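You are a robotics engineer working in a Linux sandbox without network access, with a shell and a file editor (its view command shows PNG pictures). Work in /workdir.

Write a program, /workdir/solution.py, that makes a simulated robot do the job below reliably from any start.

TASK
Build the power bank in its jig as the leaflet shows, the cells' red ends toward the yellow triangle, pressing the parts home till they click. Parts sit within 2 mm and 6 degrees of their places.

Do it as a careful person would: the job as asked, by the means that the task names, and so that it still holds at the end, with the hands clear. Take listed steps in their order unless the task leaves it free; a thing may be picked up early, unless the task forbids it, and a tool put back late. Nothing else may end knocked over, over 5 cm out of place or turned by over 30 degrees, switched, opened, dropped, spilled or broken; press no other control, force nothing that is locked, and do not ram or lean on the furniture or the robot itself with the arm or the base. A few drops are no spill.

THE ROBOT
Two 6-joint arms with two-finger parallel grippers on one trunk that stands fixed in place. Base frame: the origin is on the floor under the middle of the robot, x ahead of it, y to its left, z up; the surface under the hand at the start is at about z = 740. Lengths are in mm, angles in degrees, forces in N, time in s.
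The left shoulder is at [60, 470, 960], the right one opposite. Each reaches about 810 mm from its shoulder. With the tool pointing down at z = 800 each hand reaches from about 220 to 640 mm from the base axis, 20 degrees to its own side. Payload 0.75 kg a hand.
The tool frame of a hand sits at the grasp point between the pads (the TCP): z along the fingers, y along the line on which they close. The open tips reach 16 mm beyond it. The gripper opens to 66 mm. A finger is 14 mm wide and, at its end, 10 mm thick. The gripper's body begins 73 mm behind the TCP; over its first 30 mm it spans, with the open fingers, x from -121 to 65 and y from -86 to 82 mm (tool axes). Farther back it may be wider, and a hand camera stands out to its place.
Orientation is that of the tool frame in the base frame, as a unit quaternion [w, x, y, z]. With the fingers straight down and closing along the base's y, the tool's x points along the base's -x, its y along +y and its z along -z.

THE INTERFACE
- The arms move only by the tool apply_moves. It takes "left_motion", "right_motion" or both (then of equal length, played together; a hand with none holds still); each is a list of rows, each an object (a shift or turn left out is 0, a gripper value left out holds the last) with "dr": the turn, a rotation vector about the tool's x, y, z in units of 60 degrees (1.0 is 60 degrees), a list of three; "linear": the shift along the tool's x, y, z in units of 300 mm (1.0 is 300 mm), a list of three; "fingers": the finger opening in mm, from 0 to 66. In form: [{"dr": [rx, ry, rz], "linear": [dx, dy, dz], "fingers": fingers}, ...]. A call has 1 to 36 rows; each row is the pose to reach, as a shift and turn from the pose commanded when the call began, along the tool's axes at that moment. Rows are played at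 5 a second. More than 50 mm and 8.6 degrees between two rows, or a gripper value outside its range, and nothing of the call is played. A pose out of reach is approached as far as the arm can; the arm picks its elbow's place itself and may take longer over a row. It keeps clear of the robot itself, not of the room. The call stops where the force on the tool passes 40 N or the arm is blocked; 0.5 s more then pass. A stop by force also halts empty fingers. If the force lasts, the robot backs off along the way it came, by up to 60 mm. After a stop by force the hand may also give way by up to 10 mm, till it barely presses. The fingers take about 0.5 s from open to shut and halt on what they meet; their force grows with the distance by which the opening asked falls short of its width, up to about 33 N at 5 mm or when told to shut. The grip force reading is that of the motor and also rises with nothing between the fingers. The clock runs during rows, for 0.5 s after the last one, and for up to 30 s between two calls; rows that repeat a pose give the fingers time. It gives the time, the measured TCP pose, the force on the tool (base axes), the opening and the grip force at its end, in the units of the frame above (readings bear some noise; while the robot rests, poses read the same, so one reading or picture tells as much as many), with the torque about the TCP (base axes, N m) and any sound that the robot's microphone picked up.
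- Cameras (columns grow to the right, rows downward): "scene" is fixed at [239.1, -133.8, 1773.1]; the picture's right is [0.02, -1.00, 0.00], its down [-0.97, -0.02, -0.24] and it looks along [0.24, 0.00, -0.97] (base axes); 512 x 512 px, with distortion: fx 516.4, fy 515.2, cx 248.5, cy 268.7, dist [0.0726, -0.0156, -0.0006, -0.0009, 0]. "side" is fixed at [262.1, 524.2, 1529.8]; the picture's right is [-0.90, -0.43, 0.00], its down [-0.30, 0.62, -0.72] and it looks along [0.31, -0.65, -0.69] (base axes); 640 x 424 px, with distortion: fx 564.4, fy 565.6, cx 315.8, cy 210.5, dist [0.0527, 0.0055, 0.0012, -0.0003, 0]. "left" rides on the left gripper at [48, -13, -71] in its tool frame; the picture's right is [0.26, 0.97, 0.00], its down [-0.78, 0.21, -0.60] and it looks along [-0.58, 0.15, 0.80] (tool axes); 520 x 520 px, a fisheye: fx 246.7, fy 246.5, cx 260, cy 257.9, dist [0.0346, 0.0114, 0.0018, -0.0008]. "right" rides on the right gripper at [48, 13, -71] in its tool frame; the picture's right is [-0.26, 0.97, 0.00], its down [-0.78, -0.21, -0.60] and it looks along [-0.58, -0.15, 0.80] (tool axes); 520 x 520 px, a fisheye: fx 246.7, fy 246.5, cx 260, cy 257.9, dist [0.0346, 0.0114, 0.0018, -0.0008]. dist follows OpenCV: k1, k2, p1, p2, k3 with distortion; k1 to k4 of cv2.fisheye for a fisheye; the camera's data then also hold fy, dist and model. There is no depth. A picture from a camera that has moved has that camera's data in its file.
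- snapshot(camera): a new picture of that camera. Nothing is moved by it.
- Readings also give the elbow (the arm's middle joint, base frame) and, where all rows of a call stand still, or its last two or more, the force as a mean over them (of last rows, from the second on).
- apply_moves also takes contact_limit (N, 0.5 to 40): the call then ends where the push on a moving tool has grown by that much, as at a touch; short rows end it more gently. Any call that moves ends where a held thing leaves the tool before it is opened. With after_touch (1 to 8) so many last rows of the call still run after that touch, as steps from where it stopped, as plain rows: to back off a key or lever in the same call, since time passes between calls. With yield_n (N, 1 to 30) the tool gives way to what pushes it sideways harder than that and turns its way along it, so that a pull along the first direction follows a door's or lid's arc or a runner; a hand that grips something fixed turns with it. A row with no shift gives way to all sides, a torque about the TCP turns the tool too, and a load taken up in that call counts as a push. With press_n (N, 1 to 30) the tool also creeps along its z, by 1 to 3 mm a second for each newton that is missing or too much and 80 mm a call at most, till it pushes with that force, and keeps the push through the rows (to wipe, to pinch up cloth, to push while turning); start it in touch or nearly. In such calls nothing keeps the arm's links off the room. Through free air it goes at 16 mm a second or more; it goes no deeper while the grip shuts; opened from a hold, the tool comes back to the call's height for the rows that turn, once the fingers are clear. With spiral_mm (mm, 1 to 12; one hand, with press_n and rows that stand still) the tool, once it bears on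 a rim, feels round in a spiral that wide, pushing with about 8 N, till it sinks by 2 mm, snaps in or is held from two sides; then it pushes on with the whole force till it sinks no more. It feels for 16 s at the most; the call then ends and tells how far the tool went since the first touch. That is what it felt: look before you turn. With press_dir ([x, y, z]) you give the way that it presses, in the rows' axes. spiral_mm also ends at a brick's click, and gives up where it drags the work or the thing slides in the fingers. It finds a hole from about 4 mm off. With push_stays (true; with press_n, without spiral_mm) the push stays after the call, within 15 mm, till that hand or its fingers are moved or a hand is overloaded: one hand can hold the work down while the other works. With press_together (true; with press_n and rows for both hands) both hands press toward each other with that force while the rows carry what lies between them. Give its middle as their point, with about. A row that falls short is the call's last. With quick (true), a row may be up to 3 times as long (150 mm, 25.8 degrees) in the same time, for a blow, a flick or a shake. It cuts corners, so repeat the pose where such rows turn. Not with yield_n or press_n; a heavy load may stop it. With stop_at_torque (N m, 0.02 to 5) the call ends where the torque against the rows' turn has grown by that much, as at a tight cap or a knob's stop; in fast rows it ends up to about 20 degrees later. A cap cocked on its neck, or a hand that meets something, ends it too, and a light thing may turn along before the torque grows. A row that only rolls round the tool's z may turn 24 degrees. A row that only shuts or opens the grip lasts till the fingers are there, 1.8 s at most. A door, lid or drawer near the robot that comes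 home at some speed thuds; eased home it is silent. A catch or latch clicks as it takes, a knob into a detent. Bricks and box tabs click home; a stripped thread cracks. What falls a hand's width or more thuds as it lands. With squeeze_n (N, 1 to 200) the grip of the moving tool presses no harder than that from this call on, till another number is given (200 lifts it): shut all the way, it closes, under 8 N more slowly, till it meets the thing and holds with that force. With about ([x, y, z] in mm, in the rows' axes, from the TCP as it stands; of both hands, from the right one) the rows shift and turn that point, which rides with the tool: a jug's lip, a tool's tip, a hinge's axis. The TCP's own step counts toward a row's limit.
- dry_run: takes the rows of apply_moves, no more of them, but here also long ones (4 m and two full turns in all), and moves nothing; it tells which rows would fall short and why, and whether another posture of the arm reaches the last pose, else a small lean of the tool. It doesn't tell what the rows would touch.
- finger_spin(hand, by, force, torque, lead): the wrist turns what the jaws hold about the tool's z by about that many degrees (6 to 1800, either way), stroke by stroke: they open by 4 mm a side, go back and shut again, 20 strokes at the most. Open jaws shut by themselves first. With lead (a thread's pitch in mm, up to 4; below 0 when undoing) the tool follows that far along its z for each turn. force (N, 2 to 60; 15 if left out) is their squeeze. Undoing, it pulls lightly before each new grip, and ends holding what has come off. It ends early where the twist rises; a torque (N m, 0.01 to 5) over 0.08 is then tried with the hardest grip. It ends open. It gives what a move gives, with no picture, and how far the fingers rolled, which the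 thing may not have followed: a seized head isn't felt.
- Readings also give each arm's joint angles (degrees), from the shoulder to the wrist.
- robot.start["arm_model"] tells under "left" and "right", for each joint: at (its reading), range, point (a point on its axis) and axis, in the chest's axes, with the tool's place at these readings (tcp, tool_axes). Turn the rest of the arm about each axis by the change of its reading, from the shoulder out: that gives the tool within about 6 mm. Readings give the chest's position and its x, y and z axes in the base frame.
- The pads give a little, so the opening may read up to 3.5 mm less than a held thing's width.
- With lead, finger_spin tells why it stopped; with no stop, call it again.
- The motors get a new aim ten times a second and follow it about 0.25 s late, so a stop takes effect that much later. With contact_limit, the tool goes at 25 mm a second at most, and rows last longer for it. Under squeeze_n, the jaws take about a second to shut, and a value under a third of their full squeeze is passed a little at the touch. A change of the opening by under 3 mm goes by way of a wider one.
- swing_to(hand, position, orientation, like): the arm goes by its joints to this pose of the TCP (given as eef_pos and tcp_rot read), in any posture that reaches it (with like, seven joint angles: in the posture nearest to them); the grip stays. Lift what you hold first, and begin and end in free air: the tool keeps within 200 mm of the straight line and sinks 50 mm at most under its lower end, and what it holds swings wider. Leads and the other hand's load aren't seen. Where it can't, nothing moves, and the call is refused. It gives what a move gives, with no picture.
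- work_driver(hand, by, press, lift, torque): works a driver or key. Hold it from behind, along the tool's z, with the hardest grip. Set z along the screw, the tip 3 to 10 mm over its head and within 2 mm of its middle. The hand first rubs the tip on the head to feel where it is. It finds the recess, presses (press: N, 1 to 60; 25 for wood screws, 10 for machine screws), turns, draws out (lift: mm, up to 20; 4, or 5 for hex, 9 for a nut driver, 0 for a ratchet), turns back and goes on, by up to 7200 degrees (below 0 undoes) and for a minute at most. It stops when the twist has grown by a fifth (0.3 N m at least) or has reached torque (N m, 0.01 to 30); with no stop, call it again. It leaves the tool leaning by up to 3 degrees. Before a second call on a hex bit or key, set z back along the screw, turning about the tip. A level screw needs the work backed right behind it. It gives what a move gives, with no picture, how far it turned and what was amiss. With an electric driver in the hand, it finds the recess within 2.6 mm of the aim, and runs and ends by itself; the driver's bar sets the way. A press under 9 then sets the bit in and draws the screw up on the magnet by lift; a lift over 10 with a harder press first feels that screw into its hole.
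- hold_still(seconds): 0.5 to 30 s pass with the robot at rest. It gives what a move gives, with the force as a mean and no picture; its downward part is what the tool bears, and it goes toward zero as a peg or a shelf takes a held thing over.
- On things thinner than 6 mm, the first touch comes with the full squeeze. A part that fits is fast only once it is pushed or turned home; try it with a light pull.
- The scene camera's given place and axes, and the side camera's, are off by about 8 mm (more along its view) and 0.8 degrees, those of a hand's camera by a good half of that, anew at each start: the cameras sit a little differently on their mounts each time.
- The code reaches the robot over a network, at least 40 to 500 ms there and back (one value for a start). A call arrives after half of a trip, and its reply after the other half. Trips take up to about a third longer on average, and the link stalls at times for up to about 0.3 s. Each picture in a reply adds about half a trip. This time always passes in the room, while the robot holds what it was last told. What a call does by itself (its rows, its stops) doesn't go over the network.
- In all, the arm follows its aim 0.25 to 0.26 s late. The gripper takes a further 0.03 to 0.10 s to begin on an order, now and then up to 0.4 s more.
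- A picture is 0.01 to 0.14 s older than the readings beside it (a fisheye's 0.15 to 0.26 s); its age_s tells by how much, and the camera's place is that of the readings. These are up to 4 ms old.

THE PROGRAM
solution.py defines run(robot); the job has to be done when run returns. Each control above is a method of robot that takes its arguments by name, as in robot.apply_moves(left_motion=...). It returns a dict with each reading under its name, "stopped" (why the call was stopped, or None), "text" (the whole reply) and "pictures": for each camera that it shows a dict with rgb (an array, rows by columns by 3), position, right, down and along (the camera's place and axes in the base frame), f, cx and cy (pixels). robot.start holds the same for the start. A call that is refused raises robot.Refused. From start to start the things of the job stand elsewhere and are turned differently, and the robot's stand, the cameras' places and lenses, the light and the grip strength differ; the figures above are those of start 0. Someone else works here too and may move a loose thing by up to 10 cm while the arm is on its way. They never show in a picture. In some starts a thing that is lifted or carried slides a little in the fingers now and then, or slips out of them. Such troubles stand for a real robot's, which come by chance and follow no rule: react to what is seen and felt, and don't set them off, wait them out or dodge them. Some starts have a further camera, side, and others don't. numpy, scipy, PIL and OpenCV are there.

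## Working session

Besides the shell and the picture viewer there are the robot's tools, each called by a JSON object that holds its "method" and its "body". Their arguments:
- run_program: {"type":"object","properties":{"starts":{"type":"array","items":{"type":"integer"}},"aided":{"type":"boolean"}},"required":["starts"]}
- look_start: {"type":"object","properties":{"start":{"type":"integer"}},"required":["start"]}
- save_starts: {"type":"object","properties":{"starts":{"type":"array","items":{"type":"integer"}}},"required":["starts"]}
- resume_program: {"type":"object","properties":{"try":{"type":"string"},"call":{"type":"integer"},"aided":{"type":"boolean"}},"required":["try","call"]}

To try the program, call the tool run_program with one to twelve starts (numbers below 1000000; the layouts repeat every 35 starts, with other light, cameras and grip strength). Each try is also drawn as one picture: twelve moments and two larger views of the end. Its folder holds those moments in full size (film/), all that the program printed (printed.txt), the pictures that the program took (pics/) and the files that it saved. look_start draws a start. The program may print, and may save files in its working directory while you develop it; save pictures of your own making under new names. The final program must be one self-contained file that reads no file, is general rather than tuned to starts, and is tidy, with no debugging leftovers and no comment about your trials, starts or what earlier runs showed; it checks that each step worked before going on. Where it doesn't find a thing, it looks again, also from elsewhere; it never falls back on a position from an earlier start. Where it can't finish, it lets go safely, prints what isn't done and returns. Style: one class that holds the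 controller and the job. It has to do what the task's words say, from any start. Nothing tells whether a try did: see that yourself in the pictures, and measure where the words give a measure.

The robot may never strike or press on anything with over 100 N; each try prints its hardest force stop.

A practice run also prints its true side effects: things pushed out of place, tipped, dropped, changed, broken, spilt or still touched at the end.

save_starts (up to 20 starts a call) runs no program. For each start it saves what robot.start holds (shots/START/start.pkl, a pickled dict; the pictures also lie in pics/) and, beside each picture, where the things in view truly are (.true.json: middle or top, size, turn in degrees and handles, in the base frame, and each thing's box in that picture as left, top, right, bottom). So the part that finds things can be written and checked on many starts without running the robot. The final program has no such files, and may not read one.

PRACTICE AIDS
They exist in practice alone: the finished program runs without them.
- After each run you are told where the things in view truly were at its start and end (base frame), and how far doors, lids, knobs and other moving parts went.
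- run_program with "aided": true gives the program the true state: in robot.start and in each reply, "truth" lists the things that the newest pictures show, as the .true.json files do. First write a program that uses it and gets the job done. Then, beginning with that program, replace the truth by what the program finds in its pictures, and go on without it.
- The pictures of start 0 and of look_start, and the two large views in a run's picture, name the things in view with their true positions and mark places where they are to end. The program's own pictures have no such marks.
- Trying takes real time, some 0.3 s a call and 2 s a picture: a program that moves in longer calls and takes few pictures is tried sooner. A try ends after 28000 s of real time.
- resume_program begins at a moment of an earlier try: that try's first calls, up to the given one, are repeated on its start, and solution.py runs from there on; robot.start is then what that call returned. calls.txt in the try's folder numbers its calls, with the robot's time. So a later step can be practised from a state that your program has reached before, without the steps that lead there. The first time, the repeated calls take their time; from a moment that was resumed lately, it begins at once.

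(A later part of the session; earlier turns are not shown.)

```bash
cd /workdir; ls; wc -l src/*.py lib/*.py
```

```text
__pycache__
an1.py
an2.py
an27.py
an27b.py
an29.py
an3.py
an4.py
ed.py
ev1.py
ev2.py
ev3.py
ev4.py
fm.py
fv.py
lg
lib
meas.pkl
meas.py
mk1.py
pics
plantest.py
py
runs
scratch
sfm.py
shots
sol_trace.py
sol_wig.py
solution.py
src
src_old1
src_old2
start0
t1.py
t2.py
t3.py
t4.py
t5.py
t6.py
t7.py
tab.py
tab2.py
tools_montage.py
v
    85 src/a_head.py
    58 src/b_solids.py
    85 src/c_models.py
   246 src/d_vision.py
    75 src/e_arms.py
   172 src/f_grips.py
   198 src/g_search.py
   230 src/h_control.py
   319 src/i_sight.py
   154 src/j_plan.py
   229 src/k_job.py
    78 src/l_run.py
    32 lib/base.py
    25 lib/ctl.py
    39 lib/dev.py
    28 lib/dv.py
    84 lib/exp.py
    23 lib/kin.py
    32 lib/ortho.py
    17 lib/plot.py
    49 lib/pm.py
    11 lib/rp.py
    98 lib/trace.py
     8 lib/xp.py
  2375 total
```

```bash
cd /workdir; cat src/a_head.py src/b_solids.py src/c_models.py
```

```text
"""Builds the power bank in its jig.

Every part is described by a few convex solids. Their edges are fitted to the
pictures of the hand cameras, which gives the place of a part, its seat in the
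fingers and the place of the jig. The same fits calibrate the arms. The joints'
friction is compensated in joint space.

Lengths are in mm; poses are 4 x 4 matrices; angles are in radians unless a
function says otherwise.
"""
from contextlib import suppress
from itertools import product
from types import SimpleNamespace as Record

import cv2
import numpy as np
from scipy.optimize import linprog
from scipy.spatial import ConvexHull

cv2.setNumThreads(1)

DEG = np.pi / 180
UP = np.array([0.0, 0.0, 1.0])
TABLE = 740.0


# ---------------------------------------------------------------- rigid poses

def shift(x=0.0, y=0.0, z=0.0):
    pose = np.eye(4)
    pose[:3, 3] = x, y, z
    return pose


def twist(step):
    """The pose that turns by the rotation vector step[3:] and shifts by step[:3]."""
    pose = shift(*step[:3])
    pose[:3, :3] = cv2.Rodrigues(np.array(step[3:], float))[0]
    return pose


def turn(x=0.0, y=0.0, z=0.0):
    """The pose that turns by a rotation vector given in degrees."""
    return twist([0, 0, 0, x * DEG, y * DEG, z * DEG])


def untwist(pose):
    rot = pose[:3, :3]
    axis = np.array([rot[2, 1] - rot[1, 2], rot[0, 2] - rot[2, 0], rot[1, 0] - rot[0, 1]]) / 2
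    sine, cosine = np.linalg.norm(axis), (np.trace(rot) - 1) / 2
    if cosine < -0.99:
        return np.r_[pose[:3, 3], cv2.Rodrigues(rot)[0].ravel()]
    return np.r_[pose[:3, 3], axis * np.arctan2(sine, cosine) / max(sine, 1e-12)]


def inverse(pose):
    result = np.eye(4)
    result[:3, :3] = pose[:3, :3].T
    result[:3, 3] = -pose[:3, :3].T @ pose[:3, 3]
    return result


def apply(pose, points):
    return np.asarray(points, float) @ pose[:3, :3].T + pose[:3, 3]


def unit(vectors):
    return vectors / np.maximum(np.linalg.norm(vectors, axis=-1, keepdims=True), 1e-12)


def heading(pose):
    """The direction of a pose's x axis on the table, in degrees."""
    return np.arctan2(pose[1, 0], pose[0, 0]) / DEG


def spun(pose, yaw):
    """A pose turned about the vertical through its origin by yaw degrees."""
    return shift(*pose[:3, 3]) @ turn(z=yaw) @ shift(*-pose[:3, 3]) @ pose


def spread(*sigmas):
    """Standard deviations of three shifts in mm and three turns in degrees."""
    return np.array(sigmas, float) * [1, 1, 1, DEG, DEG, DEG]


# --------------------------------------------------------------------- solids

def box(x0, x1, y0, y1, z0, z1):
    return np.array(list(product((x0, x1), (y0, y1), (z0, z1))), float)


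def slab(length, width, z0, z1, radius=0.0):
    """A centred block whose upright edges may be rounded."""
    if not radius:
        return box(-length / 2, length / 2, -width / 2, width / 2, z0, z1)
    return np.array([(sx * (length / 2 - radius + radius * np.cos(a)),
                      sy * (width / 2 - radius + radius * np.sin(a)), z)
                     for sx, sy, z in product((1, -1), (1, -1), (z0, z1))
                     for a in np.linspace(0, np.pi / 2, 5)])


def rod(*rings, axis=2, at=(0, 0, 0)):
    """A solid of revolution from rings, each a radius and a place along the axis."""
    angles = np.arange(20) * np.pi / 10
    points = np.array([(1.008 * r * np.cos(a), 1.008 * r * np.sin(a), z)
                       for r, z in rings for a in angles])
    return np.roll(points, axis + 1, axis=1) + at


def mirrored(points, *axes):
    copies = [np.array(points, float)]
    for axis in axes:
        copies += [copy * np.where(np.arange(3) == axis, -1, 1) for copy in copies]
    return copies


def shape(*groups):
    """Faces and edges of convex solids; a group is a colour followed by corner lists."""
    planes, colours, owners, edges, solids = [], [], [], [], []
    for colour, *members in groups:
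        for corners in members:
            hull = ConvexHull(corners)
            faces = []
            for plane in hull.equations:
                if not any(np.abs(plane - face).max() < 1e-5 for face in faces):
                    faces.append(plane)
            faces = np.array(faces)
            lies_on = np.abs(corners @ faces[:, :3].T + faces[:, 3]) < 1e-5
            shared = lies_on.T.astype(int) @ lies_on
            for i, j in zip(*np.nonzero(np.triu(shared >= 2, 1))):
                ends = corners[lies_on[:, i] & lies_on[:, j]]
                edges.append([ends[0], ends[-1], faces[i, :3], faces[j, :3]])
            planes += list(faces)
            colours += [colour] * len(faces)
            owners += [len(solids)] * len(faces)
            solids.append(corners)
    corners = np.vstack(solids)
    return Record(planes=np.array(planes, np.float32), colours=np.array(colours, float),
                  owners=np.array(owners), starts=np.searchsorted(owners, range(len(solids))),
                  edges=np.array(edges), solids=solids, low=corners.min(0), high=corners.max(0),
                  corners=box(*np.c_[corners.min(0), corners.max(0)].ravel()))


# --------------------------------------------------------------------- models
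# A part's origin is its middle; built in, its x axis points to the jig's triangle.

WOOD, BLUE, ORANGE, RUST = (205, 165, 115), (85, 125, 155), (190, 100, 55), (150, 75, 45)
SLATE, GREY, WHITE, BLACK = (72, 78, 88), (92, 93, 95), (215, 210, 198), (42, 41, 42)
YELLOW, GREEN, RED, NAVY = (205, 170, 35), (70, 135, 70), (200, 40, 35), (40, 65, 130)
SILVER, SKY, PAPER = (175, 175, 178), (140, 170, 190), (195, 190, 178)


def part_shape(height, *groups):
    """A shape whose solids are given from its underside up."""
    return shape(*[(colour, *[solid - (0, 0, height / 2) for solid in solids]) for colour, *solids in groups])


def jig_shape():
    end = np.vstack([box(88.4, 94.4, 12.4, 30.4, 12.5, 23.7), box(90.25, 94.4, 12.4, 30.4, 26.5, 26.5)[::2]])
    side = np.vstack([box(76.4, 88.4, 24.4, 30.4, 12.5, 23.7), box(76.4, 88.4, 26.25, 30.4, 26.5, 26.5)[::2]])
    triangle = np.array([(x, y, z) for x, y in ((96, 12), (96, -12), (112.9, 0)) for z in (12.5, 25.4)])
    return shape((SLATE, slab(226.6, 82.8, 0, 12.5)), (GREY, slab(167.6, 31.6, 12.5, 19.4)),
                 (WHITE, *mirrored(end, 0, 1), *mirrored(side, 0, 1)), (YELLOW, triangle))


def cradles_shape():
    rails = [slab(39, 1.4, 5, 9) + (x, y + side, 0) for x, y, side in product((-8, -106), (-48, -107.5), (-10, 10))]
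    rails += [slab(1.4, 20.5, 5, 9) + (x + side, -107, 0) for x, side in product((120.5, 67), (-4.8, 4.8))]
    stands = [slab(length, width, 5, 13) + (x, y, 0) for x, y, length, width in (
        (-52, 108, 150, 30), (-52, 28, 150, 30), (100, 108, 12, 24), (100, 50, 7, 12), (100, -40, 9, 14))]
    return shape((SLATE, *rails, *stands))


def lower_shell_shape():
    ribs = [box(x0, x1, -20.6, 20.6, 2, 11.7)
            for x0, x1 in ((-81.55, -80.4), (-57.95, -56.1), (9.95, 12.36), (78.5, 81.46))]
    signs = [sign + (x, 0, 0) for x in (0, 68.5)
             for mark in (box(-48, -45, 6, 16, 2, 2.05), box(-1, 2, 6, 16, 2, 2.05), box(-4.5, 5.5, 9.5, 12.5, 2, 2.05))
             for sign in mirrored(mark, 1)]
    return part_shape(
        13.4, (RUST, slab(175.8, 45.2, 0, 2), *mirrored(box(-80.4, -57.95, 13, 20.6, 2, 7.7), 1)),
        (ORANGE, *mirrored(box(-87.9, 87.9, 22.6, 23.9, 0, 11.2), 1), *mirrored(box(-80, 80, 20.6, 21.8, 2, 13.4), 1),
         *mirrored(box(86.4, 87.9, 17.5, 22.6, 2, 11.2), 0, 1), *ribs, box(-56.1, 78.5, -1.45, 1.45, 2, 11.1)),
        (BLACK, *signs))


def upper_shell_shape():
    roof = [box(*extent, 8.8, 10.8) for extent in (
        (-87.9, -75.5, -23.9, 23.9), (-62.8, 87.9, -23.9, 23.9), (-75.5, -62.8, 17.2, 23.9),
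        (-75.5, -62.8, -7, -3.5), (-75.5, -62.8, -23.9, -17), (-75.5, -74.3, -17, -7), (-64.1, -62.8, -17, -7))]
    return part_shape(10.8, (ORANGE, *roof, *mirrored(box(-87.9, 87.9, 22.4, 23.9, 0, 8.8), 1),
                             *mirrored(box(86.4, 87.9, 17.4, 22.4, 0, 8.8), 0, 1)))


def panel_shape(colour, *marks):
    return part_shape(18.6, (colour, slab(6, 33.9, 0, 18.6), slab(1.6, 38.7, 0, 18.6)), *marks)


def finger_shapes(side):
    """The wedge of a finger and the bulk behind it, with the tip on the closing plane."""
    wedge = np.vstack([box(-5, 5, 0, 1.5, 16, 16)[::2], box(-22.7, 14.85, 4.9, 23.6, -34, -34)[::2]])
    bulk = [box(-26, 17, 4.9, 27.5, -75, -34), rod((9.5, 5), (9.5, 27.5), axis=1, at=(15.5, 0, -49))]
    return [shape((BLACK, *[solid * (1, side, 1) + (4, 0, 0) for solid in solids])) for solids in ([wedge], bulk)]


FINGERS = {side: finger_shapes(side) for side in (1, -1)}
DESK = shape((WOOD, box(100, 1300, -1500, 1500, TABLE - 40, TABLE)))
BACKDROP = shape(((150, 145, 135), box(-3000, 3000, -3000, 3000, 100, 200)))
JIG = jig_shape()
TRAY = shape((BLUE, slab(299.2, 279.2, 0, 5, 8)))
CRADLES = cradles_shape()
LOWER_SHELL = lower_shell_shape()
UPPER_SHELL = upper_shell_shape()
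CELL = shape((GREEN, rod((8.75, -32.3), (8.75, 25), axis=0)), (RED, rod((8.75, 25), (8.75, 32.3), axis=0)),
             (WOOD, rod((4.3, 32.3), (4.3, 32.35), axis=0), rod((8.7, -32.35), (8.7, -32.3), axis=0)))
CHARGE_BOARD = part_shape(
    5, (NAVY, slab(22, 40, 0, 1.6)), (SILVER, rod((2.2, 1.6), (2.2, 5), at=(0, -12, 0))),
    (BLACK, *mirrored(box(6.1, 7.15, -4.3, 18, 1.6, 1.9), 0), box(-7.15, 7.15, -4.3, -3.2, 1.6, 1.9),
     box(-7.15, 7.15, 16.9, 18, 1.6, 1.9)))
BUTTON = part_shape(15, (BLACK, rod((4.5, 0), (4.5, 14.2), (3.8, 15))))
INDICATOR = part_shape(9.6, (WHITE, slab(12, 20, 0, 9)), (BLACK, slab(10.2, 18.1, 9, 9.05)),
                       (SKY, *[box(-3.6, 3.6, y - 1.5, y + 1.5, 9.05, 9.1) for y in (-6.3, -2.1, 2.1, 6.3)]))
TORCH_PANEL = panel_shape(WHITE, (YELLOW, *[box(3, 3.1, y - 3, y + 3, 6.3, 12.3) for y in (-10, 0, 10)]))
PORT_PANEL = panel_shape(BLACK, (SILVER, box(-3.1, -3, 0, 14.2, 5.6, 12.6), box(-3.1, -3, -13.4, -3.6, 6.9, 11.3)),
                         (NAVY, box(-3.15, -3.1, 1.2, 13, 6.8, 11.4)), (BLACK, box(-3.15, -3.1, -12.2, -4.8, 8.1, 10.1)))
WINDOW = part_shape(3, (BLACK, slab(17, 25, 1.8, 3, 2), slab(12, 20, 0, 1.8)))
```

```bash
cd /workdir; cat src/d_vision.py src/e_arms.py
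```

```text
# --------------------------------------------------------------------- vision

OPPONENT = np.array([[0.3, 0.3, 0.3], [0.9, -0.9, 0.0], [0.5, 0.5, -1.0]], np.float32)


def camera_pose(picture):
    left, _, right = np.linalg.svd(np.array([picture[k] for k in ("right", "down", "along")], float).T)
    pose = shift(*picture["position"])
    pose[:3, :3] = left @ right
    return pose


def view_of(picture):
    """A picture with its lens and the pose of its camera."""
    rgb = np.ascontiguousarray(picture["rgb"][..., :3])
    return Record(rgb=rgb, tones=rgb.astype(np.float32) @ OPPONENT.T, pose=camera_pose(picture),
                  fisheye=picture.get("model") == "fisheye",
                  dist=np.r_[picture.get("dist", []), np.zeros(5)][:5],
                  focal=np.array([picture["f"], picture.get("fy", picture["f"])], float),
                  centre=np.array([picture["cx"], picture["cy"]], float),
                  usable=np.ones(rgb.shape[:2], np.uint8), novelty=np.ones(rgb.shape[:2], np.float32), fingers=[])


def project(view, points):
    """The pixels of points in the base frame."""
    local = (points - view.pose[:3, 3]) @ view.pose[:3, :3]
    k = view.dist
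    if view.fisheye:
        radius = np.hypot(local[..., 0], local[..., 1]) + 1e-9
        angle = np.arctan2(radius, local[..., 2])
        square = np.minimum(angle * angle, 2.5)
        bent = angle * (1 + square * (k[0] + square * (k[1] + square * (k[2] + square * k[3]))))
        flat = local[..., :2] * (bent / radius)[..., None]
    else:
        depth = np.maximum(local[..., 2], 1.0)
        x, y = local[..., 0] / depth, local[..., 1] / depth
        square = np.minimum(x * x + y * y, 1.5)
        scale = 1 + square * (k[0] + square * (k[1] + square * k[4]))
        flat = np.stack([x * scale + 2 * k[2] * x * y + k[3] * (square + 2 * x * x),
                         y * scale + k[2] * (square + 2 * y * y) + 2 * k[3] * x * y], -1)
    return flat * view.focal + view.centre


def sample(image, pixels, mode=cv2.INTER_LINEAR):
    """An image's values at a two-dimensional array of pixels."""
    return cv2.remap(image, pixels.astype(np.float32), None, mode)


def in_sight(view, pixels):
    return sample(view.usable, pixels[None], cv2.INTER_NEAREST)[0] > 0


def body(model, pose, barred=False):
    """A model in a pose; no part is sought on a barred body."""
    return Record(model=model, pose=pose, barred=barred)


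def cast(bodies, origin, rays, favoured=0):
    """The depth, shaded colour and index of the body that each ray meets first.

    So many of the first bodies are seen even where they have sunk a little into the others.
    """
    depth = np.full(len(rays), np.inf)
    colour = np.zeros((len(rays), 3))
    owner = np.full(len(rays), -1)
    for index, thing in enumerate(bodies):
        model, rot = thing.model, thing.pose[:3, :3]
        start, along = (origin - thing.pose[:3, 3]) @ rot, rays @ rot + 1e-9
        first, second = (model.low - start) / along, (model.high - start) / along
        enter, leave = np.minimum(first, second).max(1), np.maximum(first, second).min(1)
        near = np.flatnonzero((enter <= leave + 1e-3) & (leave > 0) & (enter < depth))
        height = (model.planes[:, :3] @ start + model.planes[:, 3]).astype(np.float32)[:, None]
        for begin in range(0, len(near), 2000):
            chosen = near[begin:begin + 2000]
            slope = model.planes[:, :3] @ along[chosen].T.astype(np.float32)
            slope[slope == 0] = 1e-9
            reach = -height / slope
            entries = np.where(slope < 0, reach, np.float32(-1))
            enter = np.maximum.reduceat(entries, model.starts)
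            leave = np.minimum.reduceat(np.where(slope > 0, reach, np.float32(1e9)), model.starts)
            enter = np.where((enter < leave) & (enter > 0), enter, np.inf)
            solid, enter = enter.argmin(0), enter.min(0) + 1.5 * (index >= favoured > 0)
            hit = enter < depth[chosen]
            face = (entries[:, hit] * (model.owners[:, None] == solid[hit])).argmax(0)
            light = 0.62 + 0.38 * np.clip(model.planes[face, :3] @ rot[2], -0.3, 1)
            chosen = chosen[hit]
            depth[chosen], owner[chosen] = enter[hit], index
            colour[chosen] = model.colours[face] * light[:, None]
    return depth, colour, owner


def outline(view, group, others, spacing=3.0):
    """Points on the visible edges of a group of bodies, with the contrast expected there."""
    origin = view.pose[:3, 3]
    points, tangents = [], []
    for thing in group:
        edges = thing.model.edges @ thing.pose[:3, :3].T
        first, last = edges[:, 0] + thing.pose[:3, 3], edges[:, 1] + thing.pose[:3, 3]
        facing = np.einsum("ijk,ik->ij", edges[:, 2:], origin - first) > 0
        crease = np.einsum("ij,ij->i", edges[:, 2], edges[:, 3]) < 0.85
        drawn = (facing[:, 0] != facing[:, 1]) | (crease & facing[:, 0])
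        first, last = first[drawn], last[drawn]
        length = np.linalg.norm(project(view, last) - project(view, first), axis=1)
        count = np.where(length > 0.8, np.clip(np.round(length / spacing), 1, 70), 0).astype(int)
        edge = np.repeat(np.arange(len(count)), count)
        part = (np.arange(len(edge)) - np.repeat(np.cumsum(count) - count, count) + 0.5) / count[edge]
        points.append(first[edge] + part[:, None] * (last - first)[edge])
        tangents.append(unit(last - first)[edge])
    points, tangents = np.vstack(points), np.vstack(tangents)
    if len(points):
        seen = in_sight(view, project(view, points))
        points, tangents = points[seen], tangents[seen]
    bodies = group + others + view.fingers
    distance = np.linalg.norm(points - origin, axis=1)
    rays = (points - origin) / distance[:, None]
    aside = unit(np.cross(rays, tangents)) / view.focal[0]
    seen = cast(bodies, origin, rays, len(group))[0] > distance - 0.15
    points, tangents, rays, aside = points[seen], tangents[seen], rays[seen], aside[seen]
    _, colour, owner = cast(bodies, origin, np.vstack([rays + 0.8 * aside, rays - 0.8 * aside]), len(group))
    colour, owner = colour.reshape(2, -1, 3), owner.reshape(2, -1)
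    contrast = (colour[0] - colour[1]) @ OPPONENT.T
    strength = np.linalg.norm(contrast, axis=1)
    keep = (strength > 7) & (owner >= 0).all(0) & (owner < len(group)).any(0)
    return Record(points=points[keep], tangents=tangents[keep], contrast=unit(contrast[keep]),
                  weight=np.minimum(strength[keep] / 45, 1.0), view=view)


def edge_normals(edges, motion):
    """The pixels of moved edge points and the directions across their edges."""
    view = edges.view
    points, tangents = apply(motion, edges.points), edges.tangents @ motion[:3, :3].T
    pixels = project(view, points)
    along = unit(project(view, points + 0.1 * tangents) - pixels)
    return pixels, along, np.stack([-along[:, 1], along[:, 0]], 1)


def edge_response(change, contrast):
    """How well changes of tone agree with the expected contrast, from 0 to 1."""
    agreed = np.maximum((change * contrast).sum(-1), 0)
    return agreed * agreed / ((np.linalg.norm(change, axis=-1) + 1e-3) * (agreed + 14))


def probe(edges, motion, reach):
    """For each edge point, the three best edges in the picture within reach pixels."""
    pixels, along, across = edge_normals(edges, motion)
    steps = np.arange(-2 * reach - 3, 2 * reach + 4) / 2
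    line = pixels[:, None] + steps[:, None] * across[:, None]
    profile = sum(sample(edges.view.tones, line + side * along[:, None]) for side in (-1, 0, 1)) / 3
    change = (profile[:, 4:] + profile[:, 3:-1] - profile[:, 1:-3] - profile[:, :-4]) / 1.5
    slope = (change * edges.contrast[:, None]).sum(-1)
    before, middle, after = slope[:, :-2], slope[:, 1:-1], slope[:, 2:]
    quality = edge_response(change, edges.contrast[:, None])[:, 1:-1]
    quality = quality * ((middle >= before) & (middle > after) & (middle > 3))
    place = steps[3:-3] + 0.25 * (after - before) / np.maximum(2 * middle - before - after, 1e-6)
    best = np.argsort(-quality, axis=1)[:, :3]
    return Record(pixels=pixels, across=across, place=np.take_along_axis(place, best, 1),
                  quality=np.take_along_axis(quality, best, 1))


def best_slide(edges, reach):
    """The shift in the base frame, across the line of sight, that best lays edges on the picture."""
    view = edges.view
    pick = np.unique(np.linspace(0, len(edges.points) - 1, 220).astype(int))
    points, weight = edges.points[pick], edges.weight[pick]
    pixels, _, across = (values[pick] for values in edge_normals(edges, np.eye(4)))
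    middle = np.average(points, 0, np.linalg.norm(points - view.pose[:3, 3], axis=1) ** -2)
    sight = middle - view.pose[:3, 3]
    size = np.linalg.norm(sight) / view.focal[0]
    first = unit(np.cross(sight, view.pose[:3, 1]))
    axes = np.array([first, unit(np.cross(sight, first))]) * size
    flow = np.stack([project(view, points + axis) - pixels for axis in axes], 1)
    stride = max(1.0, reach / size / 18)
    steps = np.arange(-reach / size, reach / size + 1e-6, stride)
    grid = np.array([step for step in product(steps, steps) if np.hypot(*step) <= reach / size] or [(0, 0)])
    moved = pixels[:, None] + grid @ flow
    aside = (0.7 + 0.6 * stride) * across[:, None]
    change = sample(view.tones, moved + aside) - sample(view.tones, moved - aside)
    score = weight @ edge_response(change, edges.contrast[pick, None])
    score *= 1 - 0.1 * (grid ** 2).sum(1) * (size / reach) ** 2
    return grid[score.argmax()] @ axes


def edge_slopes(edges, motion, across, handle):
    """How far each point moves across its edge for the six motions of the handle frame."""
    points = apply(motion, edges.points)
    pixels = project(edges.view, points)
    gradient = np.stack([((project(edges.view, points + 0.05 * axis) - pixels) * across).sum(1) / 0.05
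                         for axis in handle[:3, :3].T], 1)
    return np.hstack([gradient, np.cross(apply(inverse(handle), points), gradient)])


def matches(found, offset, width):
    """The distance to the likeliest edge of each point, and the trust it deserves."""
    errors = found.place - offset[:, None]
    trust = found.quality / (1 + (errors / width) ** 2) ** 2
    best = trust.argmax(1)[:, None]
    return np.take_along_axis(errors, best, 1)[:, 0], np.take_along_axis(trust, best, 1)[:, 0]


def fit(views, group, others, handle, sigma, search=0.0, reaches=(6, 3, 2), start=None, rigid=False):
    """Moves a group of bodies onto its edges in the views.

    The motion is sought in the frame handle, where sigma tells how far it may be expected
    to go. search is how far to look for the group first; with rigid, the others go along.
    The result holds the motion, the share of the edges that was found, and what the
    pictures alone tell about the motion.
    """
    def motion_of(values):
        return handle @ twist(values) @ inverse(handle)

    def traced(values):
        moved = [body(thing.model, motion_of(values) @ thing.pose) for thing in group + others]
        sets = [outline(view, moved[:len(group)], moved[len(group):] if rigid else others) for view in views]
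        return [edges for edges in sets if len(edges.points) >= 8], inverse(motion_of(values))

    step = np.zeros(6) if start is None else np.array(start, float)
    result = Record(motion=np.eye(4), step=step, score=0.0, count=0, handle=handle,
                    information=np.zeros((6, 6)), pull=np.zeros(6))
    sets, back = traced(step)
    if sets and search:
        step[:3] += best_slide(sets[-1], search) @ handle[:3, :3]
        sets, back = traced(step)
    for stage, reach in enumerate(reaches):
        if stage == len(reaches) - 1 and stage:
            sets, back = traced(step)
        if not sets:
            return result
        found = [probe(edges, motion_of(step) @ back, reach) for edges in sets]
        for width in (0.7 * reach, 0.5 * reach, 0.4 * reach, 0.35 * reach):
            information, pull, agreed, total = np.zeros((6, 6)), np.zeros(6), 0.0, 0.0
            motion = motion_of(step) @ back
            for edges, hits in zip(sets, found):
                offset = ((project(edges.view, apply(motion, edges.points)) - hits.pixels) * hits.across).sum(1)
                errors, trust = matches(hits, offset, width)
                slopes = edge_slopes(edges, motion, hits.across, shift(*(handle[:3, :3] @ step[:3])) @ handle)
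                weight = trust * edges.weight / (0.3 + 0.5 * width ** 2)
                information += slopes.T @ (slopes * weight[:, None])
                pull += slopes.T @ (weight * errors)
                agreed += edges.weight @ np.minimum(matches(hits, offset, 1.5)[1] / 0.6, 1)
                total += edges.weight.sum()
            step = step + np.linalg.solve(information + np.diag(sigma ** -2.0), pull - step / sigma ** 2)
    result.motion, result.step, result.score, result.count = motion_of(step), step, agreed / total, total
    result.information, result.pull = information, step / sigma ** 2
    return result


# ----------------------------------------------------------------------- arms
# Joint angles are in degrees: waist, shoulder, elbow, swivel, pitch and roll.

LINK, CRANK, HAND, TIP = 300.0, 60.0, 200.0, 16.0
REACH = 591.0
JOINT_LOW = np.array([-120, -95, 10, -150, 12, -168])
JOINT_HIGH = np.array([120, 69, 165, 150, 121, 168])
STIFFNESS = np.array([100, 265, 227, 37, 37, 20]) * 1000 * DEG
FRICTION = np.array([0.09, 0.9, 0.3, 0.07, 0.14, 0.12])
DOWN = np.diag([-1.0, 1.0, -1.0, 1.0])


def tool_pose(shoulder, joints):
    waist, lift, elbow, swivel, pitch, roll = joints
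    return (shift(*shoulder) @ turn(z=waist) @ turn(y=lift) @ shift(CRANK, 0, LINK) @ turn(y=elbow)
            @ shift(z=LINK) @ turn(z=swivel) @ turn(y=pitch) @ turn(z=roll) @ shift(z=HAND))


def joint_angles(shoulder, poses):
    """The joint angles for a tool pose, or for an array of them."""
    x, y, z = np.moveaxis(poses[..., :3, 3] - HAND * poses[..., :3, 2] - shoulder, -1, 0)
    upper, crank = np.hypot(LINK, CRANK), np.arctan2(CRANK, LINK)
    bend = np.arccos(np.clip((x * x + y * y + z * z - upper ** 2 - LINK ** 2) / (2 * upper * LINK), -1, 1))
    lift = np.arctan2(np.hypot(x, y), z) - np.arctan2(LINK * np.sin(bend), upper + LINK * np.cos(bend))
    waist = np.arctan2(y, x)
    cosine, sine = np.cos(waist)[..., None], np.sin(waist)[..., None]
    out, aside = cosine * poses[..., 0, :] + sine * poses[..., 1, :], cosine * poses[..., 1, :] - sine * poses[..., 0, :]
    cosine, sine = np.cos(lift + bend)[..., None], np.sin(lift + bend)[..., None]
    across, along = cosine * out - sine * poses[..., 2, :], sine * out + cosine * poses[..., 2, :]
    return np.stack([waist, lift - crank, bend + crank, np.arctan2(aside[..., 2], across[..., 2]),
                     np.arccos(np.clip(along[..., 2], -1, 1)), np.arctan2(along[..., 1], -along[..., 0])], -1) / DEG


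def within_reach(joints):
    least_elbow = 2 * np.arccos(REACH / (np.hypot(LINK, CRANK) + LINK)) + np.arctan2(CRANK, LINK)
    return (joints[..., 2] * DEG > least_elbow) & ((joints > JOINT_LOW) & (joints < JOINT_HIGH)).all(-1)


def droop(joints):
    """How far the motors must aim beyond the joints to bear the arm's weight."""
    upper, fore = np.sin(np.cumsum(joints[1:3]) * DEG)
    return np.array([0, -0.5 - 0.72 * upper - 0.54 * fore, -0.4 * fore, 0, 0, 0])


def joint_errors(calibration, joints):
    """How far the links stand off their motors: a constant, and a sag under their own weight."""
    upper, fore, hand = np.moveaxis(np.sin(np.cumsum(joints[..., [1, 2, 4]], -1) * DEG), -1, 0)
    errors = np.zeros_like(joints) + calibration[:6]
    errors[..., [1, 2, 4]] += calibration[6:9] * np.stack([(upper + fore) / 2 - 0.7, fore - 0.8, hand], -1)
    return errors


def camera_mount(side, calibration):
    """The pose of a hand's camera in the tool frame; side is 1 on the left and -1 on the right."""
    axes = np.array([[0.2558 * side, 0.9667, 0], [-0.776, 0.2049 * side, -0.5965], [-0.5765, 0.1532 * side, 0.8026]])
    place = np.array([48, -13 * side, -71]) + calibration[9:12]
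    return camera_pose(dict(right=axes[0], down=axes[1], along=axes[2], position=place)) @ turn(*calibration[12:15])


def read_pose(reply, name):
    w, *axis = unit(np.array(reply[name + "_tcp_rot"], float))
    return twist([*reply[name + "_eef_pos"], *(unit(np.array(axis)) * 2 * np.arctan2(np.linalg.norm(axis), w))])


def quaternion(pose):
    rotation = untwist(pose)[3:]
    angle = np.linalg.norm(rotation)
    return [float(value) for value in (np.cos(angle / 2), *(unit(rotation) * np.sin(angle / 2)))]


def finger_bodies(tool, gap):
    """The two wedges, followed by the two bulks."""
    return [body(FINGERS[side][piece], tool @ shift(y=side * gap / 2)) for piece in (0, 1) for side in (1, -1)]
```

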